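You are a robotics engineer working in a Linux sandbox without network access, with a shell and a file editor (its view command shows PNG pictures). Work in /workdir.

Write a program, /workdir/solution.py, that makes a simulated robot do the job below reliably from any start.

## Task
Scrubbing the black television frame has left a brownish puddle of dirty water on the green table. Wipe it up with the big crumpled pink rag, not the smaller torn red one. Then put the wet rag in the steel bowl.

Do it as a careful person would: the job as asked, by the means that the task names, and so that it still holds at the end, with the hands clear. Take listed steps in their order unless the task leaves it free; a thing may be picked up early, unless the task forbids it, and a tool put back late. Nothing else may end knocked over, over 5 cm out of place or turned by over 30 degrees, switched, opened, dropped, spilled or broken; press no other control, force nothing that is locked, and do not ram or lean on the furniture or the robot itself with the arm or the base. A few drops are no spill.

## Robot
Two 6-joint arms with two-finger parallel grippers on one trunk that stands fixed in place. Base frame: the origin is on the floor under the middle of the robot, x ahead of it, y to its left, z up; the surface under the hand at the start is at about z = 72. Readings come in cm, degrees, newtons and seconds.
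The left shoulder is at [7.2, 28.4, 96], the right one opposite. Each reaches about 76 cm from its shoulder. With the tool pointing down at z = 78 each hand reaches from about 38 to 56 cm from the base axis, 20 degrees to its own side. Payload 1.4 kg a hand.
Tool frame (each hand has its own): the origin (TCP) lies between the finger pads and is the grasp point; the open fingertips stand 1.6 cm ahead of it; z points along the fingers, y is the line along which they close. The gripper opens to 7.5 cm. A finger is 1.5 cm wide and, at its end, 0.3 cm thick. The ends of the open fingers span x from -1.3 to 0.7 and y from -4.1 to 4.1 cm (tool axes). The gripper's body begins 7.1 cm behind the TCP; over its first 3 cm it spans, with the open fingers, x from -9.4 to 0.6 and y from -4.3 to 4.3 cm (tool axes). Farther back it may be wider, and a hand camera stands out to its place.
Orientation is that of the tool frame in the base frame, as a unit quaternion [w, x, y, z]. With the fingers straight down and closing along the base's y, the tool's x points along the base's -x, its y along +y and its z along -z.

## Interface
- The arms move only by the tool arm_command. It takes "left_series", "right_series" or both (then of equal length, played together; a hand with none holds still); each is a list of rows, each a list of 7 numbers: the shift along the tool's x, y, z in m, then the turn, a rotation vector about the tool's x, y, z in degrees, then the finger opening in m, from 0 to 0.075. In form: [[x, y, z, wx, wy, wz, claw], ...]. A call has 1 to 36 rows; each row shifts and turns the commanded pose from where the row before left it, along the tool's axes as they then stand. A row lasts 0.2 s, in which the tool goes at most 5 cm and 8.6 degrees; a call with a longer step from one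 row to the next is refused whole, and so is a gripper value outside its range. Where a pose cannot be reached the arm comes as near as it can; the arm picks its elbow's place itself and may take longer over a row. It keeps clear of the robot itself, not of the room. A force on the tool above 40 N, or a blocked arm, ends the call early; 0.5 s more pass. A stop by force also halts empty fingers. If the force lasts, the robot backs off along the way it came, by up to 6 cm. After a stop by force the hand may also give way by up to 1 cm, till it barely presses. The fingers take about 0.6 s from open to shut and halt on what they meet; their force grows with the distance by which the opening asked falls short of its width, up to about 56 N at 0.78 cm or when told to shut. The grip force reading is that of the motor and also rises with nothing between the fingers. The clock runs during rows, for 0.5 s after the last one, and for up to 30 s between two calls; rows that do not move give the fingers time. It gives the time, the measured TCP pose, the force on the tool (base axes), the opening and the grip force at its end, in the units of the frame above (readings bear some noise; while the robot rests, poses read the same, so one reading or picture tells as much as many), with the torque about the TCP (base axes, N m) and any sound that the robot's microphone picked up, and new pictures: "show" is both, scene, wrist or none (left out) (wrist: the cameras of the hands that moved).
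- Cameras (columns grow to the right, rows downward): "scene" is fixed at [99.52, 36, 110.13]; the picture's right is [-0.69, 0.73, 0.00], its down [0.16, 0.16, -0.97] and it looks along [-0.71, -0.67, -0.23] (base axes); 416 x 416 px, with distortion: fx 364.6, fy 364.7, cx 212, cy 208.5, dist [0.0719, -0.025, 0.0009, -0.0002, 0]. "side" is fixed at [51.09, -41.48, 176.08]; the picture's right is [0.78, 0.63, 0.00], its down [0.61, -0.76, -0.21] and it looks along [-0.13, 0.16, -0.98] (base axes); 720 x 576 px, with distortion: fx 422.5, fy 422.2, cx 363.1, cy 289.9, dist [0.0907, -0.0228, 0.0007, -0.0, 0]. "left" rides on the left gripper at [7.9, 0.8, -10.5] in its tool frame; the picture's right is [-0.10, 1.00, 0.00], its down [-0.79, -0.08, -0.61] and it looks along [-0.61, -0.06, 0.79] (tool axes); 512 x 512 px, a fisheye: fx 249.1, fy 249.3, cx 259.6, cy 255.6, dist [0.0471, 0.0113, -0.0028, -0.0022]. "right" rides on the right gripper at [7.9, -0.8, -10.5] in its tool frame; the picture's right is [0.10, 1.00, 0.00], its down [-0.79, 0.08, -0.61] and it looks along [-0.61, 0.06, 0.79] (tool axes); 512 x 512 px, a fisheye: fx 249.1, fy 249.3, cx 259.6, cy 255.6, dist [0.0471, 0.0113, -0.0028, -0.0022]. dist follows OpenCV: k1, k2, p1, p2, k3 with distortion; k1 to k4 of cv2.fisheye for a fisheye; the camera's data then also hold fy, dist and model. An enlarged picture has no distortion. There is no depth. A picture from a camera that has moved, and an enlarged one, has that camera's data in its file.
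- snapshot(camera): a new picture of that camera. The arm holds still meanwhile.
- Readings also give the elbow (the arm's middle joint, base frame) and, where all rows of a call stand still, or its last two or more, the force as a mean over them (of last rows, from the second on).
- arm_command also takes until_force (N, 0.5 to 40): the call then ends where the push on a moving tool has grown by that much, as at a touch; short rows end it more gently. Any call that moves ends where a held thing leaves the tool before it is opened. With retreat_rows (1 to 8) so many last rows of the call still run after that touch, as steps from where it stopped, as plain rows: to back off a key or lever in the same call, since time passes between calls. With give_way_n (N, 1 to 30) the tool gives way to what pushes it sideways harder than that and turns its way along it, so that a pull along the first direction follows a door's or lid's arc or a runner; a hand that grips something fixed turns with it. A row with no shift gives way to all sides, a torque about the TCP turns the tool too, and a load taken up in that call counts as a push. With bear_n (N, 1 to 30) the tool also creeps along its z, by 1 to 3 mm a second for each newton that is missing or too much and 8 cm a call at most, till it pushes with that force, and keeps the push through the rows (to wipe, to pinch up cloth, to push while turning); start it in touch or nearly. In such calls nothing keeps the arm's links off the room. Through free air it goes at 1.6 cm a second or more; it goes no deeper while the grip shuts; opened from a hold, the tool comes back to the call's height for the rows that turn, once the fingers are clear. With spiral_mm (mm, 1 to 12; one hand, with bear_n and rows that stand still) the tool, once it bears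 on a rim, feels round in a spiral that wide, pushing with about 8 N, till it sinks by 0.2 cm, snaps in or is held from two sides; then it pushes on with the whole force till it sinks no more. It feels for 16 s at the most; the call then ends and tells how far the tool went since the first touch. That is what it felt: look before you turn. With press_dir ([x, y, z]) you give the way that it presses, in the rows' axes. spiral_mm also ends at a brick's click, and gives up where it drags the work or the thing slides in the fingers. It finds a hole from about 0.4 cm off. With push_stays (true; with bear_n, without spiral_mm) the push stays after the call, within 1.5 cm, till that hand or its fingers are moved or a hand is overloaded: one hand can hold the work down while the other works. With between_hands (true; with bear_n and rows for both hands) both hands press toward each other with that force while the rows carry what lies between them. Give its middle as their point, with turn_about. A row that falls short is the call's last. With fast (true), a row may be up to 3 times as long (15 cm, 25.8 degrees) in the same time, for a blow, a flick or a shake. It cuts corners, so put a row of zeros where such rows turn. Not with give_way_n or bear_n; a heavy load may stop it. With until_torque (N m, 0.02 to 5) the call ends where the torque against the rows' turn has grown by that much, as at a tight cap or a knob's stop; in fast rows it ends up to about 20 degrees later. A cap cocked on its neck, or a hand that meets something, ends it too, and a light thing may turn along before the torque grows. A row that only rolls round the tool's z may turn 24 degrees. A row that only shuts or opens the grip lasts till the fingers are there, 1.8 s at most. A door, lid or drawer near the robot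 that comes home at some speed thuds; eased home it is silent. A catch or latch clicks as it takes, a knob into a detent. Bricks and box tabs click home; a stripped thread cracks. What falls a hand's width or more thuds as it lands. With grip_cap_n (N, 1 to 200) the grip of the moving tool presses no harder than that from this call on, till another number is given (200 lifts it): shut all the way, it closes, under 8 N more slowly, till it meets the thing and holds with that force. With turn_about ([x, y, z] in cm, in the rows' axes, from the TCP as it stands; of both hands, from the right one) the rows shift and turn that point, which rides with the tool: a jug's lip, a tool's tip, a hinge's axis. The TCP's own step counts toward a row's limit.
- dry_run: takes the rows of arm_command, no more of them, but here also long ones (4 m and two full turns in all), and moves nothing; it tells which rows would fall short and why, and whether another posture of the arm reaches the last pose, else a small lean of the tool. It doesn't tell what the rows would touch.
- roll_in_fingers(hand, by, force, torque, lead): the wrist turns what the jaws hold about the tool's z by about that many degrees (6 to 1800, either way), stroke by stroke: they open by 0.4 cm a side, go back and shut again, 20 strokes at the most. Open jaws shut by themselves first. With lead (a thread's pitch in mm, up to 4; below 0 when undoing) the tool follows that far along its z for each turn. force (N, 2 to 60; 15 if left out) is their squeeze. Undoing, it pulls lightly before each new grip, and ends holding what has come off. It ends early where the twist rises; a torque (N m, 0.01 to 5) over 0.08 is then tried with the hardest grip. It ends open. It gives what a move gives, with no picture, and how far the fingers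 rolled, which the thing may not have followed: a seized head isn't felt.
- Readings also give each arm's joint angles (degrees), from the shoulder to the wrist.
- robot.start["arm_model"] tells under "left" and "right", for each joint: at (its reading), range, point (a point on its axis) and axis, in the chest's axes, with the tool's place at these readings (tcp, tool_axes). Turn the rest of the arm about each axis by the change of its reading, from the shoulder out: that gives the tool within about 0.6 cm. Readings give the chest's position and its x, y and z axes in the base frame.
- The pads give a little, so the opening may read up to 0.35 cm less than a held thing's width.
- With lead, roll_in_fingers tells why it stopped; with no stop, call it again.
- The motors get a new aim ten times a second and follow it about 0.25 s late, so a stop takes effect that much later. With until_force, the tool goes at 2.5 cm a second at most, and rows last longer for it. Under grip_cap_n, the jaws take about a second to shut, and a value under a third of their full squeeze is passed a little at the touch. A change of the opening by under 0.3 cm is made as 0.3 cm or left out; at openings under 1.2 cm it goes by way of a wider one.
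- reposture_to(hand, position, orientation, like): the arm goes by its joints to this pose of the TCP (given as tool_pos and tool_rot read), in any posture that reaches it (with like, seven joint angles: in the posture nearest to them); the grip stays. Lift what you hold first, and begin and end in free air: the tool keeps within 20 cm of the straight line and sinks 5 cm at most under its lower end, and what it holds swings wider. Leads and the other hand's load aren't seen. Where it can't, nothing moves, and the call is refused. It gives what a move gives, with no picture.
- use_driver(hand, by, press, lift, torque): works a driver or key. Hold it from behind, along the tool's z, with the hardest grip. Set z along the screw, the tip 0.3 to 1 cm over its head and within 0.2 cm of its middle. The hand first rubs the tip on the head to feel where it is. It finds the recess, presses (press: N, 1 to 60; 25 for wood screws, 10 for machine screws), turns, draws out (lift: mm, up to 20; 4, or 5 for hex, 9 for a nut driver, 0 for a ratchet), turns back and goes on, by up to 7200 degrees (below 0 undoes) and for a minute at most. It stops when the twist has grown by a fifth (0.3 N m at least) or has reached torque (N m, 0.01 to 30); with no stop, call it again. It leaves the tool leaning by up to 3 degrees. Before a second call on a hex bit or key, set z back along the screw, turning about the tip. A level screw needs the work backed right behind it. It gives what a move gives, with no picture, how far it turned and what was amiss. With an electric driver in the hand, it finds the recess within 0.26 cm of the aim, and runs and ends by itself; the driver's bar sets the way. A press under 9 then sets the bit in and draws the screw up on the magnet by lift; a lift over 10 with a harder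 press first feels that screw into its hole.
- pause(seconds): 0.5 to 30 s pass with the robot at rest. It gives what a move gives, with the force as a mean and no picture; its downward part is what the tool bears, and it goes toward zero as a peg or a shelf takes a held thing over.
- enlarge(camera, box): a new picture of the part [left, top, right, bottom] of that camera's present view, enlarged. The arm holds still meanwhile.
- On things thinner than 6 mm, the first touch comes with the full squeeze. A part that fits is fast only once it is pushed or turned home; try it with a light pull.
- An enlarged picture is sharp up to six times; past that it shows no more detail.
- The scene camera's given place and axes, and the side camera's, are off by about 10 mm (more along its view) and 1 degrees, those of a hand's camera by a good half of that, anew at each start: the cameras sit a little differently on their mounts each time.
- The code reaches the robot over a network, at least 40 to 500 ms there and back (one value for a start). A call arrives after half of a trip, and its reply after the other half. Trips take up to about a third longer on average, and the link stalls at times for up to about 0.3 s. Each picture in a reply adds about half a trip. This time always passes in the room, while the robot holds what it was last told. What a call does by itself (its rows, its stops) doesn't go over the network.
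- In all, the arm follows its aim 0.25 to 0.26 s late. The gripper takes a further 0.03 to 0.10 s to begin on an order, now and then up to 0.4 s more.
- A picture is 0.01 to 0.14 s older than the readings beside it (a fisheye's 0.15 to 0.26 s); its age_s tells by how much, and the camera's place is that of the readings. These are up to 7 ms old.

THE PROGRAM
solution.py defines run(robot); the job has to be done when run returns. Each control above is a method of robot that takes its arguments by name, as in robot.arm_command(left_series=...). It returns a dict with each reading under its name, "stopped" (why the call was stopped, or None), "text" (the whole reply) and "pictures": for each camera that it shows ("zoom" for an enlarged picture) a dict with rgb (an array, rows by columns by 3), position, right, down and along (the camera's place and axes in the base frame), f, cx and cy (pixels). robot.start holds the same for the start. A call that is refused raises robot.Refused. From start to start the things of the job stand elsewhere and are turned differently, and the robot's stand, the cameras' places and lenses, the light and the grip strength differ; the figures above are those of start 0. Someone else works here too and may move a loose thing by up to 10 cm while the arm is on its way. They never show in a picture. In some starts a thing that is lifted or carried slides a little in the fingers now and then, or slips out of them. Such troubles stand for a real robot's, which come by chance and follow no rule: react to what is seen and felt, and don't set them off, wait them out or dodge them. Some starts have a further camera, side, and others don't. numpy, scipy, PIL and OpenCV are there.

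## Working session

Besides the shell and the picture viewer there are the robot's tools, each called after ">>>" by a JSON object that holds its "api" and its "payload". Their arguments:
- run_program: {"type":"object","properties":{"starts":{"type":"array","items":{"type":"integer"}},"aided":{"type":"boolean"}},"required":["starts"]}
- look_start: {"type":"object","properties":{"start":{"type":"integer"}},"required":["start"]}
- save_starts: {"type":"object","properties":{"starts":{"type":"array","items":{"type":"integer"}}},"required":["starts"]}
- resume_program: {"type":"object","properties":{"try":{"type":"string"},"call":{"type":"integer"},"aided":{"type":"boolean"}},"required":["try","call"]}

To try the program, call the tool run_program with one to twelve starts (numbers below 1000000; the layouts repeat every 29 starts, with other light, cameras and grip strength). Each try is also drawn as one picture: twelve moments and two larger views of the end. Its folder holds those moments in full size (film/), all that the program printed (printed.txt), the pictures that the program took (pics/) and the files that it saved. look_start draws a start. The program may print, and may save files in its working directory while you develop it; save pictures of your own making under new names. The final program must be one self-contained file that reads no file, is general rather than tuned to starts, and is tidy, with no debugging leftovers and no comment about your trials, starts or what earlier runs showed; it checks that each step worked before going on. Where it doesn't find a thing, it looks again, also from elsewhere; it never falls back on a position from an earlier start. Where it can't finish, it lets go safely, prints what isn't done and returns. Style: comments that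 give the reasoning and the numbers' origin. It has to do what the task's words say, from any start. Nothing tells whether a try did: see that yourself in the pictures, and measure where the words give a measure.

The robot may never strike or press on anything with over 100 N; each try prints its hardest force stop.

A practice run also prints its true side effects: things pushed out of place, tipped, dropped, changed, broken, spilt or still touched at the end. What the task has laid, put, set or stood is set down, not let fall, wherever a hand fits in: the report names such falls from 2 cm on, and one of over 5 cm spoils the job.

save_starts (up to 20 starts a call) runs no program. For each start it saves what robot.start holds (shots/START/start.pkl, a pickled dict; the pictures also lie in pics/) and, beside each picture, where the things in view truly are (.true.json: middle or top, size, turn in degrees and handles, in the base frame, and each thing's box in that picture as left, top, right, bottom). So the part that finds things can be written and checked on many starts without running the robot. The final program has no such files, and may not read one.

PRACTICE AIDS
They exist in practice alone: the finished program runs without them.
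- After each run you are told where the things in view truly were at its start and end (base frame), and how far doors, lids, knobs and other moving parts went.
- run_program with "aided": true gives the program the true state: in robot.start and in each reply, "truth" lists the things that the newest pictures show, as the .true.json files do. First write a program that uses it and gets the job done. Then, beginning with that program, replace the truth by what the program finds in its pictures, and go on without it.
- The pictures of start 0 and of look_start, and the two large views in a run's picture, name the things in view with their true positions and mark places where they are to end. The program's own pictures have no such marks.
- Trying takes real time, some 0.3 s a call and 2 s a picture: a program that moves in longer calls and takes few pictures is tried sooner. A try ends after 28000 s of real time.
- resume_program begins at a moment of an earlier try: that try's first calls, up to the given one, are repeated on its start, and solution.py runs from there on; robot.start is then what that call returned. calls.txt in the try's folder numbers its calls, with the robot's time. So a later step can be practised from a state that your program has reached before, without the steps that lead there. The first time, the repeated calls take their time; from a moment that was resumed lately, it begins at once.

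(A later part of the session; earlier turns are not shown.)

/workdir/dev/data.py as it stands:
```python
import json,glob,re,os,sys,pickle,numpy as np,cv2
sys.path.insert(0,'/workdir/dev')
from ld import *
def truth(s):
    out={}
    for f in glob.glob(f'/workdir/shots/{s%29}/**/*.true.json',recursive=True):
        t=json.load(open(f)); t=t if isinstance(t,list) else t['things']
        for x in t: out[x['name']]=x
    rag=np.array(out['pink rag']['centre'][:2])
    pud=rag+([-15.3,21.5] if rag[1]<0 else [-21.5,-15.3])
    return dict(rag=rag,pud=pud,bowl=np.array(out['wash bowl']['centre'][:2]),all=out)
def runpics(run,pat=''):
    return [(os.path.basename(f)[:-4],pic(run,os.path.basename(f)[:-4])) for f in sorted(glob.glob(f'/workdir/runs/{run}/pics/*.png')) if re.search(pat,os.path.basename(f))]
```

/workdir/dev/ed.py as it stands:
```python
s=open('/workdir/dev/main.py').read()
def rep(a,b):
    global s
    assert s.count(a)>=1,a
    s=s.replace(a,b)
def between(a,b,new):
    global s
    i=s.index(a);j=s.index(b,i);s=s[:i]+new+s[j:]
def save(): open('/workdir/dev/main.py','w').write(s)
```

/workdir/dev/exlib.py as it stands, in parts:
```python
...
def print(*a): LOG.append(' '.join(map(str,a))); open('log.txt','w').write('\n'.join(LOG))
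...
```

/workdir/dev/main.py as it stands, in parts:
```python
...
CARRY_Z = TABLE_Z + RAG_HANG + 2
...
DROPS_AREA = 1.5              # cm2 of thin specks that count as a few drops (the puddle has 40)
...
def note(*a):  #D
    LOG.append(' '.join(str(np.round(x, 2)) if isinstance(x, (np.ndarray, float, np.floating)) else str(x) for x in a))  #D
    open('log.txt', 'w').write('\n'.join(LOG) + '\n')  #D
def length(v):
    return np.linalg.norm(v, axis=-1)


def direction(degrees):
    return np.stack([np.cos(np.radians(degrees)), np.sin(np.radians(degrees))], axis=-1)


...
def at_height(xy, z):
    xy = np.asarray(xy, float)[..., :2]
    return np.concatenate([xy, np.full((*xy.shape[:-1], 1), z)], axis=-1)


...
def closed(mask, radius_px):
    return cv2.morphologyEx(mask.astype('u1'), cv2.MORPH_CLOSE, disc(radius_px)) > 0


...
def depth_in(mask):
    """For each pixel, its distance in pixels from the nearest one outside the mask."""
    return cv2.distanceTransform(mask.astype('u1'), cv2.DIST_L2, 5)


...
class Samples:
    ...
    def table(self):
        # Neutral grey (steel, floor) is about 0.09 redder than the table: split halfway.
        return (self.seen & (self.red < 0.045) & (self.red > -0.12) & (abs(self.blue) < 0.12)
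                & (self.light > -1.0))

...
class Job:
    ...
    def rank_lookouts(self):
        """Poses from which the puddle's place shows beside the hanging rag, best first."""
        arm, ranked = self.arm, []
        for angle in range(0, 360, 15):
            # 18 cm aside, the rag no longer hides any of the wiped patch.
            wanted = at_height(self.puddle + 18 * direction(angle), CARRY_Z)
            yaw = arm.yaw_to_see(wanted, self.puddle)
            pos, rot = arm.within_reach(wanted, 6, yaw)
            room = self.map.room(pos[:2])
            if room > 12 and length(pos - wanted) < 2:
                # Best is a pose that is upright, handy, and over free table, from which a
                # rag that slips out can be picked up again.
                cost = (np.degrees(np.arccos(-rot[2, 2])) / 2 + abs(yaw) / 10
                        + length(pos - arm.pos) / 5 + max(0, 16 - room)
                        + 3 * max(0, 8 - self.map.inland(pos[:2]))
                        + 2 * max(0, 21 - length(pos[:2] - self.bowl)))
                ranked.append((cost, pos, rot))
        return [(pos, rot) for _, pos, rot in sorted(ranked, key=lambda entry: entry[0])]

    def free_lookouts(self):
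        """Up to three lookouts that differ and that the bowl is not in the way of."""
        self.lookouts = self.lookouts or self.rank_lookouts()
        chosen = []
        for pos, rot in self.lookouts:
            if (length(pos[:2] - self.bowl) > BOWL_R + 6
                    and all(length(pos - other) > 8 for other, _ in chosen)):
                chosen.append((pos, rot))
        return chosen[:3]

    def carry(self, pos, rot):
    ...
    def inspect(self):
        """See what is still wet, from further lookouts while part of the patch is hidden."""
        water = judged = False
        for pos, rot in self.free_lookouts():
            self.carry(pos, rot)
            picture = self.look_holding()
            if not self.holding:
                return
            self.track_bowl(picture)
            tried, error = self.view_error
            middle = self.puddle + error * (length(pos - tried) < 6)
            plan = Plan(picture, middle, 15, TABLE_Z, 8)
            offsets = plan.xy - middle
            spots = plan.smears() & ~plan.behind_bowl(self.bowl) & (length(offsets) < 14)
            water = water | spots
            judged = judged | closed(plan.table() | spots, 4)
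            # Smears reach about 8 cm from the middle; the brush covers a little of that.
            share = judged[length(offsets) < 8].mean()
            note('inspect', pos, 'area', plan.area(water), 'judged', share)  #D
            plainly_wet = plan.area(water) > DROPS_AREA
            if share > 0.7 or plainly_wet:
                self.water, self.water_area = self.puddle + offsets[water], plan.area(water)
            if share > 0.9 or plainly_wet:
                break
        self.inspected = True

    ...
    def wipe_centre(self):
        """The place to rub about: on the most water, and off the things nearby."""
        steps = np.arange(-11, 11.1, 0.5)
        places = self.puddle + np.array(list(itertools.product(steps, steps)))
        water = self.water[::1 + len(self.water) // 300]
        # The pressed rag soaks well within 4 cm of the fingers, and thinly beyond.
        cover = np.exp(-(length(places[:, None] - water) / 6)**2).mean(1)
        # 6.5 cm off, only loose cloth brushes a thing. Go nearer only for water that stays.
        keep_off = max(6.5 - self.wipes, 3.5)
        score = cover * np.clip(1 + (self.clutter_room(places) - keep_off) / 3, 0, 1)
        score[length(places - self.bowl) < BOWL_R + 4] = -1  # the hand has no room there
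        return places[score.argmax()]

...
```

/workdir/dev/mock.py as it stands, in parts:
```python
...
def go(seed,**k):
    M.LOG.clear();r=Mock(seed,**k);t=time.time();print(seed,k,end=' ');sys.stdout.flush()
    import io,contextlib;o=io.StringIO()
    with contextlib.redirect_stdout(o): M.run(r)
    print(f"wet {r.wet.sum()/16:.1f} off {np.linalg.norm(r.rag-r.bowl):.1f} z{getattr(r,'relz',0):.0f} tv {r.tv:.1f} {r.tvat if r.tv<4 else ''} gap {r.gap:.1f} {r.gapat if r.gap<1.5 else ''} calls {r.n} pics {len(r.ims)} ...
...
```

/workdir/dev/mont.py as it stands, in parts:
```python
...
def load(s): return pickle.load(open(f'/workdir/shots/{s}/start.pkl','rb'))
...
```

```bash
cd /workdir && sed -n 570,790p dev/main.py
```

```text
            except Stopped:
                continue
        self.arm.pos, self.arm.rot = self.arm.measured()
        if self.arm.opening == 0:
            self.look_holding()

    # ------------------------------------------------------------ looking

    def look(self):
        """A picture from the empty hand; it also goes into the map."""
        picture = self.arm.look()
        self.track_bowl(picture)
        self.map.add(picture, self.bowl)
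        return picture

    def look_holding(self):
        """A picture from the raised hand, which also tells whether the rag hangs from it."""
        picture = self.arm.look()
        sideways = self.arm.rot[:, 1]
        below = np.array([[self.arm.fingertips() + y * sideways - [0, 0, z]
                           for y in np.linspace(-1.5, 1.5, 7)] for z in np.linspace(0.5, 2.5, 5)])
        self.holding = Samples(picture, below).pink().mean() > 0.25
        note('holding', float(Samples(picture, below).pink().mean()))  #D
        if not self.holding:
            self.rag = self.arm.pos[:2].copy()  # if it slipped out, it lies about here
        return picture

    def track_bowl(self, picture):
        """Someone may shift the bowl at any time. Gives the shift, or None if it is not seen."""
        place = find_bowl(picture, self.bowl)
        if place is None:
            return None
        shift, self.bowl = length(place - self.bowl), place
        note('bowl', place, 'shift', shift)  #D
        return shift

    def search(self, find, name, arms=None):
        """Look for a thing from several high places, and last with the fixed cameras."""
        note('SEARCH', name)  #D
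        for arm in arms or [self.arm]:
            z = OVER_RIM_Z if self.holding else CARRY_Z + 2
            arm.rise(z)
            for heading in (0, -30, -60, 30):  # negative: toward the other arm
                arm.to_post(heading * arm.side, z)
                place = find(arm.look())
                if place is not None:
                    return place
            arm.to_post(0, z)
        fixed = [camera for camera in self.robot.start['pictures']
                 if camera not in ('left', 'right')]
        place = agreed_place(find, [Picture(self.robot.snapshot(camera=camera)['pictures'][camera])
                                    for camera in fixed])
        if place is None:
            raise Unfinished(f'the {name} is nowhere to be seen')
        return place

    def get_bearings(self):
        """Place the things roughly, choose the arm nearer to the rag and park the other."""
        pictures = [Picture(cam) for cam in self.robot.start['pictures'].values()]
        self.rag, self.puddle, self.bowl = (agreed_place(find, pictures)
                                            for find in (find_rag, find_puddle, find_bowl))
        note('bearings', self.rag, self.puddle, self.bowl)  #D
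        if self.rag is None:
            for arm in self.arms:
                arm.to_post()
            self.rag = self.search(find_rag, 'pink rag', self.arms)
        working, idle = sorted(self.arms, key=lambda arm: length(self.rag - arm.base))
        idle.to_post()
        self.arm = working

    def study_puddle(self):
        """Map the surroundings, then measure the puddle from close above."""
        arm = self.arm
        if self.bowl is None:
            self.bowl = self.search(find_bowl, 'steel bowl')
        if self.puddle is None:
            self.puddle = self.search(find_puddle, 'puddle')
        arm.opening = NARROW
        arm.to_post(bearing((self.puddle + self.rag) / 2 - arm.base), tilt=MAX_TILT)
        picture = self.look()
        seen = find_rag(picture)
        self.rag = self.rag if seen is None else seen
        for _ in range(3):
            pos = at_height(self.puddle, LOOK_Z)
            arm.move(*arm.within_reach(pos, 10, arm.yaw_to_see(pos, self.bowl)), step=3)
            picture = self.look()
            self.puddle = find_puddle(picture, pos[:2], 15)
            note('puddle', self.puddle)  #D
            if self.puddle is None:
                self.puddle = self.search(find_puddle, 'puddle')
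            elif length(self.puddle - pos[:2]) < 4:
                break
        else:
            raise Unfinished('the puddle cannot be made out from close by')
        plan = Plan(picture, self.puddle, 14, TABLE_Z, 4)
        water = opened(plan.brown(), 1) & (length(plan.xy - self.puddle) < 9)
        other = plan.off_fingers & ~plan.table() & ~grown(water, 2) & ~plan.behind_bowl(self.bowl)
        shift = self.puddle_shift()
        self.puddle = self.puddle + shift
        self.clutter = plan.xy[opened(other, 2)][::4] + shift  # opening removes the table's seam
        self.water, self.water_area = plan.xy[water] + shift, plan.area(water)
        note('water', self.water_area, 'clutter', len(self.clutter), length(self.clutter - self.puddle).min(initial=99))  #D

    def puddle_shift(self):
        """The correction from a look at half the height, which halves the readings' error."""
        arm = self.arm
        pos = at_height(self.puddle, TABLE_Z + 8)
        rot = self.posture(pos, 10, NARROW, arm.yaw_to_see(pos, self.bowl), play=3)
        if rot is None:
            return 0
        arm.move(pos, rot)
        seen = find_puddle(arm.look(), self.puddle, 12)
        arm.rise(LOOK_Z)
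        note('puddle low', seen)  #D
        return 0 if seen is None or length(seen - self.puddle) > 3 else seen - self.puddle

    # ------------------------------------------------------------ postures

    def posture(self, pos, tilt, opening, yaw=0, lean=0, play=0, top=None):
        """The orientation nearest to the given one that reaches pos and clears the bowl.

        The hand may also go `play` cm to any side and up to the height `top` in it.
        None if there is no such one.
        """
        around = at_height(play * direction(np.arange(0, 360, 45)), 0)[:, None]
        extremes = (pos, pos + at_height(play * self.arm.outward(pos), 0),
                    at_height(pos, top or pos[2]))
        outline = hand_outline(opening)
        changes = itertools.product(range(-40, 41, 2), (0, -30, 30, -60, 60), (0, -10, 10, -20, 20))
        for d_tilt, d_yaw, d_lean in sorted(changes, key=lambda c: np.abs(c) @ [1, 0.4, 1.5]):
            if -6 <= tilt + d_tilt <= MAX_TILT + 1 and abs(yaw + d_yaw) <= 90:
                rot = self.arm.orientation(pos, tilt + d_tilt, yaw + d_yaw, lean + d_lean)
                if (all(self.arm.reaches(extreme, rot) for extreme in extremes)
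                        and bowl_gap(pos + outline @ rot.T + around, self.bowl) >= BOWL_MARGIN):
                    note('posture', tilt + d_tilt, yaw + d_yaw, lean + d_lean)  #D
                    return rot
        return None

    # ------------------------------------------------------------ taking the rag

    def spare_room(self, places, opening):
        """How far the slanted hand stays from dark things when it reaches out to places."""
        # It is lower than the TV frame up to 22 cm behind the fingertips. There the wrist
        # is 10 cm wide; the fingers' bases make it wider at the front.
        behind = np.arange(-4, 23, 2)
        half_width = np.where(behind < 6, max(5, opening / 2 + 3.8), 5)
        line = places - behind[:, None, None] * self.arm.outward(places)
        return (self.map.room(line) - half_width[:, None]).min(0)

    def choose_pinch(self, plan, mask):
        """(place, orientation, opening) for a pinch as near to the rag's middle as can be.

        In the middle the cloth is crumpled, so it folds easily between the fingers, and
        held there it hangs shortest and spreads evenly for wiping.
        """
        arm = self.arm
        seen, inset = plan.xy[::2, ::2][mask[::2, ::2]], depth_in(mask)[::2, ::2][mask[::2, ::2]]
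        outward = arm.outward(seen)
        far = arm.within_reach(at_height(arm.base + 80 * outward[0], TOUCH_Z + 3), MAX_TILT)[0]
        beyond = np.maximum(0, length(seen - arm.base) - length(far[:2] - arm.base))
        points = seen - beyond[:, None] * outward
        spare = self.spare_room(points, OPEN)
        # After two misses, try another fold.
        aside = (0, 0, 2.5, -2.5)[self.misses % 4] * outward[0] @ [[0, 1], [-1, 0]]
        cost = (length(points - plan.xy[mask].mean(0) - aside) + 3 * np.maximum(0, 4 - spare)
                + np.maximum(0, 5 - inset / plan.scale) + 3 * beyond)
        cost[(beyond > 8) | (spare < 1.5)] = np.inf
        tried = []
        for i in np.argsort(cost):
            if np.isinf(cost[i]) or len(tried) > 12:
                break
            if any(length(points[i] - place) < 2 for place in tried):
                continue
            tried.append(points[i])
            in_bowl = length(points[i] - self.bowl) < BOWL_R
            opening = 4.0 if in_bowl else OPEN
            # 32 degrees of tilt keep the whole rag in view and reach across the table.
            rot = self.posture(at_height(points[i], TOUCH_Z), 8 if in_bowl else 32, opening,
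                               lean=self.lean)
            if rot is not None:
                note('pinch at', points[i], 'middle', plan.xy[mask].mean(0), 'area', plan.area(mask), 'spare', spare[i], 'inset', inset[i] / plan.scale)  #D
                return points[i], rot, opening
        return None

    def hover_over_rag(self):
        """Close in on the rag look by look. Gives the pinch chosen from right above it."""
        arm = self.arm
        hovering = self.missed_at is not None
        if not hovering:
            # Stand 13 cm back, so that all of the rag shows and its rough place does no
            # harm, and swing aside as far as it takes to pass the TV frame.
            arm.rise(LOOK_Z)
            away = self.rag - arm.base
            swings = np.arange(-12, 13)
            ways = direction(bearing(away) + swings)
            spare = self.spare_room(arm.base + length(away) * ways, NARROW)
            way = ways[(np.minimum(spare, 6) - abs(swings) / 4).argmax()]
            place = arm.base + np.clip(length(away) - 13, 25, 50) * way
            arm.opening = NARROW
            arm.move(*arm.within_reach(at_height(place, LOOK_Z), MAX_TILT - 2), step=3)
        for _ in range(5):
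            patch = rag_patch(self.look(), self.rag, 28)
            if patch is None:
                return None
            self.rag = patch[0].xy[patch[1]].mean(0)
            if self.missed_at is not None:
                # If only one finger bore on the cloth, it has dragged the rag toward the
                # other one instead of folding it: lower that other finger.
                drag = (self.rag - self.missed_at) @ arm.rot[:2, 1]
                self.lean = np.clip(self.lean - 4 * np.sign(drag) * (abs(drag) > 1), -8, 8)
                note('drag', drag, 'lean', self.lean)  #D
                self.missed_at = None
            pinch = self.choose_pinch(*patch)
            if pinch is None or (hovering and length(pinch[0] - arm.pos[:2]) < 4):
                return pinch
            place, rot, _ = pinch
            # 5 cm over the folds, or over the rim where any part of the hand could meet it.
            near_bowl = length(place - self.bowl) < BOWL_R + 18
            pos = at_height(place, LOOK_Z if near_bowl else TABLE_Z + 9)
            while not arm.reaches(pos, rot) and length(pos[:2] - place) < 10:
                pos[:2] -= 0.5 * arm.outward(pos)
```

```bash
cd /workdir && cp dev/main.py dev/main_v3.py && grep -h "^inspect" runs/011_*/log.txt | awk '{print $(NF-2), $NF}' | tr '\n' ';' ; echo; cat dev/mock.py | head -150
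```

```text
18.91 0.99;7.5 0.99;0.56 0.95;29.83 0.98;4.31 0.98;0.25 0.98;9.62 0.82;0.59 0.83;1.06 0.98;0.0 0.94;20.28 0.89;0.83 0.84;1.66 1.0;0.0 1.0;6.62 0.99;0.0 0.99;14.59 0.99;3.97 0.99;0.84 1.0;0.0 1.0;27.02 0.86;2.52 0.91;0.0 0.81;0.73 0.98;0.0 0.94;14.39 0.96;1.55 0.65;0.0 0.72;0.0 1.0;28.25 0.99;14.95 0.93;6.75 0.98;0.0 0.99;9.14 0.91;0.92 0.89;1.89 0.94;0.0 0.81;0.0 0.98;19.02 0.88;3.08 0.98;0.0 0.86;0.0 0.98;18.16 0.77;6.98 0.88;2.42 0.86;0.0 0.92;
import sys,os,copy,importlib.util,time
sys.path.insert(0,'/workdir/dev')
from data import *
from geo import Kin,Rot
os.makedirs('/tmp/mock',exist_ok=True);os.chdir('/tmp/mock')
sp=importlib.util.spec_from_file_location('m','/workdir/dev/main.py');M=importlib.util.module_from_spec(sp);sp.loader.exec_module(M)
class Refused(Exception):pass
class Mock:
    Refused=Refused
    def __init__(s,seed,side=True,slide=None,slip=None,miss=0,blind=False):
        s.start=load(seed%29);t=truth(seed);s.rng=np.random.default_rng(seed)
        if not side: del s.start['pictures']['side']
        s.pud,s.rag,s.bowl=t['pud'],t['rag'].copy(),t['bowl'].copy();s.ragr=9.5;s.ragz=72.5
        s.B=np.eye(2) if t['rag'][1]<0 else np.array([[0,1.],[-1,0]])  # base->bench
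        g=np.mgrid[-14:14:.25,-14:14:.25];s.wet=(g[0]/4.2)**2+(g[1]/3)**2<1;s.g=np.dstack(g)
        s.K={h:Kin(s.start,h) for h in('left','right')};s.q={h:s.K[h].at for h in s.K}
        s.p={h:np.array(s.start[h+'_tool_pos']) for h in s.K};s.R={h:Rot.from_quat(np.roll(s.start[h+'_tool_rot'],-1)).as_matrix() for h in s.K}
        s.mount={h:[s.R[h].T@(np.array(s.start['pictures'][h]['position'])-s.p[h])]+[s.R[h].T@s.start['pictures'][h][k] for k in('right','down','along')] for h in s.K}
        s.w={h:7.5 for h in s.K};s.held=None;s.t=0;s.slide,s.slip,s.miss=slide,slip,miss;s.n=0;s.issues=set();s.tv=99;s.gap=99;s.ims=[];s.carried=0
        s.err=Rot.from_rotvec(s.rng.normal(0,2.2,3),degrees=True).as_matrix();s.floor=73.6+s.rng.uniform(-1.2,1.2)
        if blind:
            for c in s.start['pictures'].values(): c['rgb']=c['rgb']*0+100
    def tvd(s,P):
        b=(P[...,:2]-s.pud)@s.B.T-[20,-5];u=b@[.53,.85];v=b@[.85,-.53]
        return np.linalg.norm(np.maximum(0,np.stack([abs(u-25)-25,abs(v-1.5)-3.5,P[...,2]-105],-1)),axis=-1)
    def meas(s,h):
        p=s.p[h].copy();p[2]=max(p[2]+.3,s.floor);return p
    def arm_command(s,**k):
        h='left' if 'left_series' in k else 'right';rows=k[h+'_series'];assert 1<=len(rows)<=36;stop=None
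        for r in rows:
            assert np.linalg.norm(r[:3])<=.05 and np.linalg.norm(r[3:6])<=8.6 and 0<=r[6]<=.075
            s.p[h]=s.p[h]+s.R[h]@np.array(r[:3])*100;s.R[h]=s.R[h]@Rot.from_rotvec(r[3:6],degrees=True).as_matrix();s.t+=.2;p=s.meas(h)
            if r[6]==0 and s.w[h]>1 and p[2]<76 and np.linalg.norm(p[:2]-s.rag)<s.ragr:
                if s.miss: s.miss-=1;s.rag=s.rag+2.5*s.R[h][:2,1]
                else: s.held=h
            s.q[h],e=s.K[h].ik(s.p[h],s.R[h],s.q[h]) if not getattr(s,'fast',0) else (s.q[h],0)
            if e>.3: s.issues.add(f'ik{e:.1f}@{np.round(s.p[h])}')
            if r[6]>0 and s.held==h: s.held=None;s.rag=p[:2].copy();s.ragr=5;s.relz=p[2]
            s.w[h]=r[6]*100 if r[6] else (.3 if s.held else 0)
            P=p+np.r_[M.hand_outline(s.w[h]),[[-4.4+a,b,z] for a,b in((4.5,0),(-4.5,0),(0,4.5),(0,-4.5)) for z in(-12,-17,-24)]]@s.R[h].T
            s.tvat=(np.round(p-[*s.pud,0]),int(s.tvd(P).argmin()),round(s.t)) if s.tvd(P).min()<s.tv else s.tvat;s.tv=min(s.tv,s.tvd(P).min());g=M.bowl_gap(P,s.bowl);s.gapat=(np.round(p-[*s.bowl,0]),round(s.t)) if g<s.gap else s.gapat;s.gap=min(s.gap,g)
            if s.held==h and p[2]<76: s.wet&=np.linalg.norm(s.g+s.pud-p[:2],axis=2)>2.2
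            if s.slide is not None and np.linalg.norm(p-[*s.bowl,76.5])<s.slide:
                a=s.rng.uniform(0,6.28);s.bowl=s.bowl+9*np.array([np.cos(a),np.sin(a)]);s.slide=None
            if s.held==h and p[2]>78:
                s.carried+=1
                if s.carried==s.slip: s.held=None;s.rag=p[:2].copy();s.ragr=6;s.w[h]=0;stop='slip';break
        s.q[h],e=s.K[h].ik(s.p[h],s.R[h],s.q[h])
        if e>.3:s.issues.add(f'ik{e:.1f}@{np.round(s.p[h])}')
        s.t+=.8;s.n+=1
        out={'time_s':s.t,'stopped':stop,'text':'','pictures':{}}
        for h in s.K: out.update({h+'_tool_pos':list(s.meas(h)),h+'_tool_rot':list(np.roll(Rot.from_matrix(s.R[h]).as_quat(),1)),h+'_width':s.w[h],h+'_force':0,h+'_gripper_force':0})
        return out
    def snapshot(s,camera):
        c=dict(s.start['pictures'][camera]);h=camera;s.t+=.4
        if h not in s.K: return {'pictures':{h:c}}
        p=s.meas(h);m=s.mount[h];c['position']=p+s.R[h]@m[0]
        for k,v in zip(('right','down','along'),m[1:]):c[k]=s.R[h]@v
        v,u=np.mgrid[:512:2,:512:2]+.5;x,y=(u-c['cx'])/c['f'],(v-c['cy'])/c['fy'];rd=np.hypot(x,y)+1e-9
        T=np.linspace(0,1.6,400);k=c['dist'];th=np.interp(rd,T*(1+k[0]*T**2+k[1]*T**4+k[2]*T**6+k[3]*T**8),T)
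        d=(np.sin(th)*x/rd)[...,None]*c['right']+(np.sin(th)*y/rd)[...,None]*c['down']+np.cos(th)[...,None]*c['along']
        d=d@s.err.T;e=p+s.err@(c['position']-p)
        hit=lambda z:e[:2]+d[...,:2]*((z-e[2])/np.minimum(d[...,2],-1e-3))[...,None]
        xy=hit(72);b=(xy-s.pud)@s.B.T;D=b@[.78,.63];N=b@[.63,-.78];im=np.zeros((256,256,3),'u1');im[:]=(170,160,155)
        b2=(hit(25)-s.pud)@s.B.T;D2=b2@[.78,.63];N2=b2@[.63,-.78];im[(N2>-20)&(N2<25)&(D2<-10)&(D2>-45)]=30
        im[((N>-36)&(N<0)&(abs(D)<60))|((N>=0)&(N<70)&(D>-19)&(D<60))]=(172,195,185);im[abs(N)<.15]=(60,70,55)
        im[(N>1)&(N<18)&(D>18)&(D<46)]=(60,60,70)
        t=(b-[5.3,2.7])@[.93,-.36];im[(t>0)&(t<18)&(abs((b-[5.3,2.7])@[.36,.93])<.6)]=(190,120,240)
        i=np.clip(((xy-s.pud+14)*4).astype(int),0,111);im[s.wet[i[...,0],i[...,1]]]=(140,143,100)
        inb=np.linalg.norm(hit(81)-s.bowl,axis=2)<10;rin=np.linalg.norm(s.rag-s.bowl)<8
        if not s.held and not rin: im[np.linalg.norm(hit(73)-s.rag,axis=2)<s.ragr]=(185,85,125)
        for z in np.arange(72,min(105,e[2]-1),1.): im[(s.tvd(np.dstack([hit(z),np.full((256,256),z)]))==0)]=35
        im[inb]=(130,128,128)
        if not s.held and rin: im[inb&(np.linalg.norm(hit(75)-s.bowl,axis=2)<5)]=(185,85,125)
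        if s.held==h:
            tip=p+s.err@s.R[h]@[0,0,1.6]
            for dz,r in((1,1.5),(4,3),(8,5),(11,5.5)):
                C=tip-[0,0,dz];C[2]=max(C[2],73);q=C-e;im[(d@q>0)&(q@q-(d@q)**2<r*r)]=(185,85,125)
        im[(v>330)|((v>228)&(abs(abs(u-256)-s.w[h]*9.5-(v-228)*.3)<(v-228)*.35))]=45;im[th>1.1]=0
        c['rgb']=cv2.resize(im,(512,512));s.ims.append(c['rgb']);return {'pictures':{h:c}}
def go(seed,**k):
    M.LOG.clear();r=Mock(seed,**k);t=time.time();print(seed,k,end=' ');sys.stdout.flush()
    import io,contextlib;o=io.StringIO()
    with contextlib.redirect_stdout(o): M.run(r)
    print(f"wet {r.wet.sum()/16:.1f} off {np.linalg.norm(r.rag-r.bowl):.1f} z{getattr(r,'relz',0):.0f} tv {r.tv:.1f} {r.tvat if r.tv<4 else ''} gap {r.gap:.1f} {r.gapat if r.gap<1.5 else ''} calls {r.n} pics {len(r.ims)} t {r.t:.0f}",list(r.issues)[:2],o.getvalue().split('wipes')[0].replace('\n',' '),'w'+o.getvalue().split('wipes')[1][:2],'SEARCH'*any('SEARCH' in l for l in M.LOG));return r
if __name__=='__main__':
    for a in sys.argv[1:]:
        a=a.split(',');r=go(int(a[0]),**{x.split('=')[0]:eval(x.split('=')[1]) for x in a[1:]})
    mont(r.ims[:24],6,'/workdir/dev/m.png',256)
```

```bash
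cd /workdir/dev && python3 - <<'EOF'
from ed import *
rep("""            # 18 cm aside, the rag no longer hides any of the wiped patch.
            wanted = at_height(self.puddle + 18 * direction(angle), CARRY_Z)
""","""            # 20 cm aside, the rag hides little or nothing of the wiped patch.
            wanted = at_height(self.puddle + 20 * direction(angle), CARRY_Z)
""")
rep("""            if room > 12 and length(pos - wanted) < 2:""","""            if room > 12 and length(pos - wanted) < 3:""")
rep("""all(length(pos - other) > 8 for other, _ in chosen)""","""all(length(pos - other) > 12 for other, _ in chosen)""")
rep("""        water = judged = False
        for pos, rot in self.free_lookouts():
""","""        water, judged, unjudged = False, False, True
        for pos, rot in self.free_lookouts():
""")
rep("""            water = water | spots
            judged = judged | closed(plan.table() | spots, 4)
            # Smears reach about 8 cm from the middle; the brush covers a little of that.
            share = judged[length(offsets) < 8].mean()
""","""            water = water | (spots & unjudged)
            judged = judged | closed(plan.table() | spots, 4)
            # The views differ by about 1 cm, so a later one would count a speck twice.
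            unjudged = depth_in(judged) < plan.scale
            # Smears reach up to 10 cm from the middle; the brush covers 3 % of that.
            share = judged[length(offsets) < 10].mean()
""")
rep("""            if share > 0.9 or plainly_wet:""","""            if share > 0.94 or plainly_wet:""")
rep("""        # 6.5 cm off, only loose cloth brushes a thing. Go nearer only for water that stays.
        keep_off = max(6.5 - self.wipes, 3.5)
""","""        # 6.5 cm off, only loose cloth brushes a thing. Go nearer only if more than drops stay.
        keep_off = 6.5 - min(self.wipes, 3) * (self.water_area > DROPS_AREA)
""")
rep("""        return chosen[:3]
""","""        note('lookouts', len(self.lookouts), len(chosen))  #D
        return chosen[:3]
""")
save()
EOF
cd /workdir && cat > dev/lk.py <<'EOF'
import sys
sys.path.insert(0,'/workdir/dev')
from mock import *
for a in sys.argv[1:]:
    r=go(int(a)); print('    ',[l for l in M.LOG if l.startswith('lookouts')][:1],[l.split()[-1] for l in M.LOG if l.startswith('inspect')])
EOF
nproc; (for g in "0 1 2 3 4 5 6 7" "8 9 10 11 12 13 14" "15 16 17 18 19 20 21" "22 23 24 25 26 27 28"; do python3 dev/lk.py $g > "/tmp/lk_${g%% *}.txt" 2>&1 & done; wait); cat /tmp/lk_0.txt /tmp/lk_8.txt /tmp/lk_15.txt /tmp/lk_22.txt
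```

```text
2
0 {} wet 0.0 off 0.1 z77 tv 6.2  gap 3.0  calls 40 pics 18 t 114 []  w 2 
     ['lookouts 16 4'] ['0.97', '0.97']
1 {} wet 0.4 off 0.1 z77 tv 6.2  gap 2.9  calls 50 pics 21 t 143 []  w 3 
     ['lookouts 16 3'] ['0.97', '0.97', '0.97']
2 {} wet 0.0 off 0.2 z77 tv 9.7  gap 3.0  calls 42 pics 18 t 114 []  w 2 
     ['lookouts 16 3'] ['0.97', '0.97']
3 {} wet 0.2 off 0.5 z77 tv 7.5  gap 2.9  calls 49 pics 24 t 149 []  w 3 SEARCH
     ['lookouts 14 3'] ['0.97', '0.97', '0.97']
4 {} wet 0.0 off 0.3 z77 tv 8.4  gap 2.7  calls 40 pics 18 t 113 []  w 2 
     ['lookouts 16 3'] ['0.97', '0.97']
5 {} wet 0.0 off 0.4 z77 tv 8.8  gap 2.8  calls 42 pics 18 t 115 []  w 2 
     ['lookouts 15 3'] ['0.97', '0.97']
6 {} wet 0.2 off 0.8 z77 tv 8.5  gap 2.4  calls 33 pics 17 t 86 []  w 1 
     ['lookouts 15 3'] ['0.83', '1.0']
7 {} wet 0.2 off 0.1 z77 tv 9.2  gap 3.0  calls 52 pics 21 t 150 []  w 3 
     ['lookouts 16 3'] ['0.97', '0.97', '0.97']
8 {} wet 0.0 off 0.7 z77 tv 6.8  gap 1.2 (array([  4., -16.,  74.]), 47) calls 38 pics 18 t 110 []  w 2 
     ['lookouts 15 3'] ['0.97', '0.97']
9 {} wet 0.3 off 0.3 z77 tv 8.0  gap 1.6  calls 53 pics 24 t 171 []  w 4 
     ['lookouts 15 4'] ['0.97', '0.97', '0.97', '0.97']
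10 {} wet 0.0 off 0.5 z77 tv 7.0  gap 1.5  calls 42 pics 18 t 114 []  w 2 
     ['lookouts 15 3'] ['0.97', '0.97']
11 {} wet 0.1 off 0.3 z77 tv 10.2  gap 2.9  calls 32 pics 15 t 86 []  w 1 
     ['lookouts 16 4'] ['0.97']
12 {} wet 0.3 off 0.1 z77 tv 9.0  gap 3.0  calls 32 pics 15 t 84 []  w 1 
     ['lookouts 16 4'] ['0.97']
13 {} wet 0.4 off 0.9 z77 tv 9.9  gap 2.3  calls 57 pics 24 t 156 []  w 3 SEARCH
     ['lookouts 14 3'] ['0.97', '0.97', '0.97']
14 {} wet 0.0 off 0.4 z77 tv 1.4 (array([16., 10., 95.]), 41, 67) gap 2.8  calls 34 pics 17 t 92 ['ik0.6@[62. 20. 95.]', 'ik0.4@[68. 36. 95.]']  w 1 
     ['lookouts 14 4'] ['0.7', '0.72', '0.98']
15 {} wet 0.0 off 0.7 z77 tv 7.8  gap 2.0  calls 42 pics 18 t 115 []  w 2 
     ['lookouts 16 3'] ['0.97', '0.97']
16 {} wet 0.2 off 0.2 z77 tv 8.9  gap 2.9  calls 49 pics 21 t 143 []  w 3 
     ['lookouts 16 4'] ['0.97', '0.97', '0.97']
17 {} wet 1.0 off 0.5 z77 tv 10.3  gap 2.7  calls 82 pics 30 t 261 []  w 6 
     ['lookouts 16 3'] ['0.96', '0.96', '0.96', '0.96', '0.96', '0.96']
18 {} wet 0.0 off 0.3 z77 tv 8.6  gap 2.9  calls 40 pics 18 t 113 []  w 2 
     ['lookouts 16 3'] ['0.97', '0.97']
19 {} wet 0.2 off 0.2 z77 tv 8.2  gap 2.8  calls 40 pics 18 t 113 []  w 2 
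     ['lookouts 16 3'] ['0.97', '0.97']
20 {} wet 0.0 off 0.2 z77 tv 11.1  gap 3.0  calls 29 pics 15 t 80 []  w 1 
     ['lookouts 16 3'] ['0.97']
21 {} wet 0.0 off 0.4 z77 tv 10.5  gap 2.7  calls 32 pics 15 t 87 []  w 1 
     ['lookouts 16 4'] ['0.97']
22 {} wet 0.0 off 0.6 z77 tv 2.5 (array([ 8., 12., 87.]), 27, 16) gap 2.6  calls 32 pics 18 t 88 []  w 1 SEARCH
     ['lookouts 16 5'] ['0.97']
23 {} wet 0.0 off 0.2 z77 tv 9.4  gap 2.9  calls 43 pics 18 t 121 []  w 2 
     ['lookouts 16 3'] ['0.96', '0.96']
24 {} wet 0.0 off 0.6 z77 tv 9.0  gap 2.0  calls 37 pics 18 t 109 []  w 2 
     ['lookouts 15 3'] ['0.96', '0.96']
25 {} wet 0.0 off 0.2 z77 tv 8.6  gap 2.9  calls 40 pics 18 t 113 []  w 2 
     ['lookouts 15 3'] ['0.97', '0.97']
26 {} wet 0.0 off 0.9 z77 tv 5.6  gap 1.7  calls 40 pics 19 t 114 []  w 2 
     ['lookouts 15 3'] ['0.97', '0.97']
27 {} wet 1.0 off 0.4 z77 tv 7.1  gap 2.8  calls 67 pics 27 t 202 []  w 5 
     ['lookouts 16 4'] ['0.97', '0.97', '0.97', '0.97', '0.97']
28 {} wet 0.2 off 0.4 z77 tv 7.8  gap 2.2  calls 31 pics 15 t 82 []  w 1 
     ['lookouts 16 3'] ['0.97']
```

```bash
cd /workdir && cat > /tmp/x.py <<'EOF'
import sys
sys.path.insert(0,'/workdir/dev')
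from mock import *
r=go(14); print('\n'.join(l[:120] for l in M.LOG)); print(r.pud,r.B)
EOF
python3 /tmp/x.py | grep -v "^   rim" | head -90; ls shots/14 shots/14/pics; python3 -c "
import json;d=json.load(open('/workdir/shots/14/pics/000_side.true.json'));print(json.dumps(d)[:2500])"
```

```text
14 {} wet 0.0 off 0.4 z77 tv 1.4 (array([16., 10., 95.]), 41, 67) gap 2.8  calls 34 pics 17 t 92 ['ik0.7@[62. 22. 95.]', 'ik0.4@[65. 37. 95.]']  w 1 
bearings [73.24 44.74] [50.95 27.9 ] [35.1   6.79]
  r t 3.0 cmd [ 33.   -30.01  97.  ] tilt 28.0 off [-0.  -0.   0.3] F 0 w 7.5 0 
  l t 5.0 cmd [32.83 33.02 97.  ] tilt 38.0 off [-0.   0.   0.3] F 0 w 2.0 0 
bowl [35.06  7.7 ] shift 0.92
  l t 8.0 cmd [50.95 27.9  87.  ] tilt 10.0 off [-0.   0.   0.3] F 0 w 2.0 0 
bowl [36.04  5.65] shift 2.28
puddle [52.06 28.43]
posture 10 -43.18 0
  l t 10.0 cmd [52.06 28.43 80.  ] tilt 10.0 off [-0.   0.   0.3] F 0 w 2.0 0 
  l t 12.0 cmd [52.06 28.43 87.  ] tilt 10.0 off [-0.   0.   0.3] F 0 w 2.0 0 
puddle low [52.36 28.5 ]
water 39.0 clutter 87 5.94
  l t 14.6 cmd [55.61 36.23 87.  ] tilt 36.0 off [-0.  -0.   0.3] F 0 w 2.0 0 
posture 38 0 0
pinch at [68.63 40.44] middle [70.71 43.78] area 223.0 spare 3.79 inset 4.8
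  l t 17.4 cmd [68.14 40.36 81.  ] tilt 38.0 off [-0.  -0.   0.3] F 0 w 2.0 0 
posture 38 0 0
pinch at [68.71 39.78] middle [72.04 43.48] area 225.5 spare 4.0 inset 3.5
  l t 19.0 cmd [68.71 39.78 79.  ] tilt 38.0 off [-0.  -0.   0.3] F 0 w 2.0 0 
  l t 21.0 cmd [68.71 39.78 71.6 ] tilt 38.0 off [-0.   -0.    2.86] F 0 w 7.5 0 
  l t 22.0 cmd [68.71 39.78 72.16] tilt 38.0 off [-0.  -0.   2.3] F 0 w 7.5 0 
  l t 23.2 cmd [68.71 39.78 72.16] tilt 38.0 off [-0.  -0.   2.3] F 0 w 0.3 0 
  l t 25.2 cmd [67.72 39.63 84.  ] tilt 38.0 off [-0.   0.   0.3] F 0 w 0.3 0 
  l t 27.2 cmd [64.26 39.09 95.  ] tilt 38.0 off [-0.   0.   0.3] F 0 w 0.3 0 
holding 0.91
lookouts 14 4
  l t 31.6 cmd [57.54  9.18 95.  ] tilt 27.0 off [-0.   0.   0.3] F 0 w 0.3 0 
holding 0.94
view shift [57.54  9.18 95.  ] [-1.77 -0.99]
posture 10 -44.53 0
wipe at [52.86 28.  ] extra 0
  l t 35.2 cmd [55.36 23.67 95.  ] tilt 15.0 off [-0.   0.   0.3] F 0 w 0.3 0 
holding 0.94
bowl [35.62  6.12] shift 0.64
posture 10 -45.81 0
wipe at [52.86 28.  ] extra 0
  l t 37.4 cmd [55.36 23.67 86.  ] tilt 10.0 off [-0.   0.   0.3] F 0 w 0.3 0 
bowl [35.84  6.04] shift 0.24
landing [55.36 23.67 86.  ]
posture 10 -45.33 0
wipe at [52.86 28.  ] extra 0
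  l t 40.0 cmd [52.86 28.   77.1 ] tilt 10.0 off [-0.   0.   0.3] F 0 w 0.3 0 
  l t 41.6 cmd [52.86 28.   72.4 ] tilt 10.0 off [-0.    0.    2.06] F 0 w 0.3 0 
  l t 42.6 cmd [52.86 28.   72.96] tilt 10.0 off [-0.   0.   1.5] F 0 w 0.3 0 
  l t 50.6 cmd [51.36 28.   72.96] tilt 10.0 off [5.17 1.34 1.5 ] F 0 w 0.3 0 
  l t 56.8 cmd [51.36 28.   72.96] tilt 10.0 off [-0.   0.   1.5] F 0 w 0.3 0 
  l t 60.0 cmd [51.36 28.   95.  ] tilt 10.0 off [-0.   0.   0.3] F 0 w 0.3 0 
lookouts 14 4
  l t 63.0 cmd [57.54  9.18 95.  ] tilt 27.0 off [-0.   0.   0.3] F 0 w 0.3 0 
holding 0.94
inspect [57.54  9.18 95.  ] area 0.0 judged 0.7
  l t 67.4 cmd [68.19 38.3  95.  ] tilt 38.0 off [-0.  -0.   0.3] F 0 w 0.3 0 
holding 0.94
inspect [68.19 38.3  95.  ] area 0.0 judged 0.72
  l t 70.8 cmd [52.36 28.5  95.  ] tilt 10.0 off [-0.  -0.   0.3] F 0 w 0.3 0 
  l t 73.8 cmd [33.04 23.33 95.  ] tilt 6.01 off [-0.  -0.   0.3] F 0 w 0.3 0 
holding 0.97
inspect [33.04 23.33 95.  ] area 0.0 judged 0.98
  l t 75.8 cmd [ 33.04  23.33 103.  ] tilt 8.0 off [-0.  -0.   0.3] F 0 w 0.3 0 
  l t 78.4 cmd [ 35.84   6.04 103.  ] tilt 18.0 off [-0.   0.   0.3] F 0 w 0.3 0 
holding 0.94
bowl [33.96  6.77] shift 2.03
posture 8 0 0
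  l t 80.8 cmd [33.96  6.77 92.  ] tilt 8.0 off [-0.  -0.   0.3] F 0 w 0.3 0 
bowl [34.23  7.06] shift 0.4
posture 8 0 0
  l t 83.0 cmd [34.23  7.06 84.  ] tilt 8.0 off [-0.  -0.   0.3] F 0 w 0.3 0 
bowl [34.53  7.25] shift 0.36
posture 8 0 0
  l t 85.2 cmd [34.53  7.25 77.  ] tilt 8.0 off [-0.  -0.   0.3] F 0 w 0.3 0 
bowl [35.03  7.66] shift 0.64
  l t 86.6 cmd [34.53  7.25 77.  ] tilt 8.0 off [-0.  -0.   0.3] F 0 w 5.0 0 
  l t 89.2 cmd [34.53  7.25 95.  ] tilt 8.0 off [-0.   0.   0.3] F 0 w 5.0 0 
bowl [34.15  6.94] shift 1.13
in bowl 50.0 outside 0.0
  l t 92.0 cmd [33.   29.99 97.  ] tilt 28.0 off [-0.  -0.   0.3] F 0 w 5.0 0 
[52.6 28.6] [[ 0.  1.]
 [-1.  0.]]
shots/14:
pics
start.pkl

shots/14/pics:
000_left.json
000_left.png
000_left.true.json
000_right.json
000_right.png
000_right.true.json
000_scene.json
000_scene.png
000_scene.true.json
000_side.json
000_side.png
000_side.true.json
{"time_s": 0.0, "things": [{"name": "pink rag", "centre": [74.1, 43.9, 73.0], "corners": [[86.9, 52.0, 72.1], [69.0, 52.0, 73.1], [69.5, 35.2, 72.1], [82.7, 36.3, 72.1]], "top_z": 75.4, "own_corners": [[65.3, 44.7, 72.6], [77.7, 34.5, 72.1], [86.9, 52.0, 72.1], [73.5, 53.9, 72.1]], "lies_open": 0.77, "box": [166, 424, 287, 553]}, {"name": "wash bowl", "centre": [34.9, 7.4, 76.5], "size": [20.0, 19.7, 9.0], "yaw": 118.0, "tilt": 0, "foot_top_z": [72.0, 81.0], "box": [347, 169, 458, 274]}, {"name": "television front frame", "centre": [36.6, 57.7, 88.4], "size": [44.2, 16.4, 32.9], "yaw": -26.0, "tilt": 0, "foot_top_z": [72.0, 104.9], "box": [317, 441, 606, 584]}, {"name": "purple toothbrush", "centre": [53.2, 42.5, 72.8], "size": [18.6, 1.2, 1.6], "yaw": 69.0, "tilt": 0, "foot_top_z": [72.0, 73.5], "box": [341, 389, 360, 499]}, {"name": "television volume up key", "centre": [39.7, 63.5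, 74.4], "handles": [[40.5, 65.2, 74.4]], "moves": "slides", "axis": [-0.44, -0.9, 0.0], "now": -0.0, "shut_open": [0.0, 0.2]}, {"name": "television channel down key", "centre": [41.4, 62.6, 74.4], "handles": [[42.2, 64.4, 74.4]], "moves": "slides", "axis": [-0.44, -0.9, 0.0], "now": -0.0, "shut_open": [0.0, 0.2]}, {"name": "television volume down key", "centre": [38.0, 64.3, 74.4], "handles": [[38.8, 66.1, 74.4]], "moves": "slides", "axis": [-0.44, -0.9, 0.0], "now": -0.0, "shut_open": [0.0, 0.2]}, {"name": "television channel up key", "centre": [43.1, 61.8, 74.4], "handles": [[43.9, 63.6, 74.4]], "moves": "slides", "axis": [-0.44, -0.9, 0.0], "now": -0.0, "shut_open": [0.0, 0.2]}, {"name": "television menu key", "centre": [36.3, 65.1, 74.4], "handles": [[37.1, 66.9, 74.4]], "moves": "slides", "axis": [-0.44, -0.9, 0.0], "now": -0.0, "shut_open": [0.0, 0.2]}, {"name": "television power key", "centre": [34.6, 66.0, 74.4], "handles": [[35.4, 67.8, 74.4]], "moves": "slides", "axis": [-0.44, -0.9, 0.0], "now": -0.0, "shut_open": [0.0, 0.2]}, {"name": "small red screwdriver", "centre": [61.5, 57.1, 72.6], "size": [19.4, 1.4, 1.2], "yaw": 77.0, "tilt": 0, "foot_top_z": [72.0, 73.2], "box": [320, 481, 327, 580]}, {"name": "steel scriber", "centre": [65.1, 43.4, 72.3], "size": [15.5, 0.6, 0.6], "yaw": 66.0, "tilt": 19, "foot_top_z": [71.9, 72.7], "box": [285, 419, 296, 472]}]}
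```

View /workdir/shots/14/pics/000_side.png

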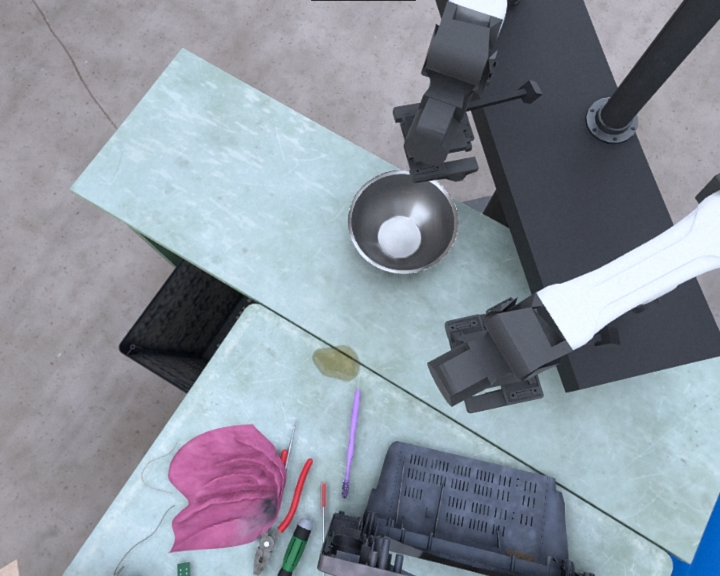

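```bash
cd /workdir && grep -h "^STOP" runs/009_*/log.txt runs/010_*/log.txt runs/011_*/log.txt | cut -c1-120 | sort | uniq -c; grep -l "out of reach" runs/0{09,10,11}_*/log.txt; grep -h "out of reach" runs/0{09,10,11}_*/log.txt | cut -c1-330
```

```text
      1 STOP stopped in row 10 (right hand): the force on the tool passed its limit at 40 N (the readings are from after the sto
      1 STOP stopped in row 11 (right hand): the force on the tool passed its limit at 40 N (the readings are from after the sto
      1 STOP stopped in row 12 (right hand): the force on the tool passed its limit at 40 N (the readings are from after the sto
      1 STOP stopped in row 13 (right hand): the force on the tool passed its limit at 40 N (the readings are from after the sto
      1 STOP stopped in row 14 (right hand): the force on the tool passed its limit at 40 N (the readings are from after the sto
      1 STOP stopped in row 3 (right hand): the force on the tool passed its limit at 40 N (the readings are from after the stop
      1 STOP stopped in row 7 (right hand): the force on the tool passed its limit at 40 N (the readings are from after the stop
      1 STOP stopped in row 9 (right hand): the force on the tool passed its limit at 40 N (the readings are from after the stop
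runs/009_start100/log.txt
runs/009_start89/log.txt
  r t 39.6 cmd [ 59.23 -22.71  86.  ] tilt 10.0 off [ 0.29 -0.29  2.07] F [-1.2, -0.2, 0.7] w 0.34 9.7 right hand out of reach, approached as far as the arm can: row 4 (row 4: the arm can't take that pose from this posture; short by 1.1 cm and 2.0 degrees)
  r t 45.9 cmd [ 61.73 -22.71  73.02] tilt 10.0 off [-0.31 -0.02  2.21] F [-3.2, -1.0, 3.6] w 0.34 9.6 right hand out of reach, approached as far as the arm can: row 3 (row 3: the arm can't take that pose from this posture; short by 0.4 cm and 0.0 degrees)
  r t 48.2 cmd [ 61.73 -22.71  73.02] tilt 10.0 off [ 0.71 -3.21  2.18] F [-3.3, 0.3, 2.2] w 0.34 9.4 right hand out of reach, approached as far as the arm can: row 8 (row 8: the arm can't take that pose from this posture; short by 0.5 cm and 0.0 degrees)
  r t 106.0 cmd [ 65.75 -26.73  74.24] tilt 18.0 off [-0.52  0.36  1.33] F [-4.3, -0.2, 2.7] w 0.56 6.8 right hand out of reach, approached as far as the arm can: row 3 (row 3: the arm is stretched; short by 0.6 cm and 0.0 degrees)
  r t 108.4 cmd [ 65.75 -26.73  74.24] tilt 18.0 off [ 0.13 -3.    1.31] F [-3.2, 1.9, 2.1] w 0.56 6.8 right hand out of reach, approached as far as the arm can: row 8 (row 8: the arm is stretched; short by 0.7 cm and 0.0 degrees)
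```

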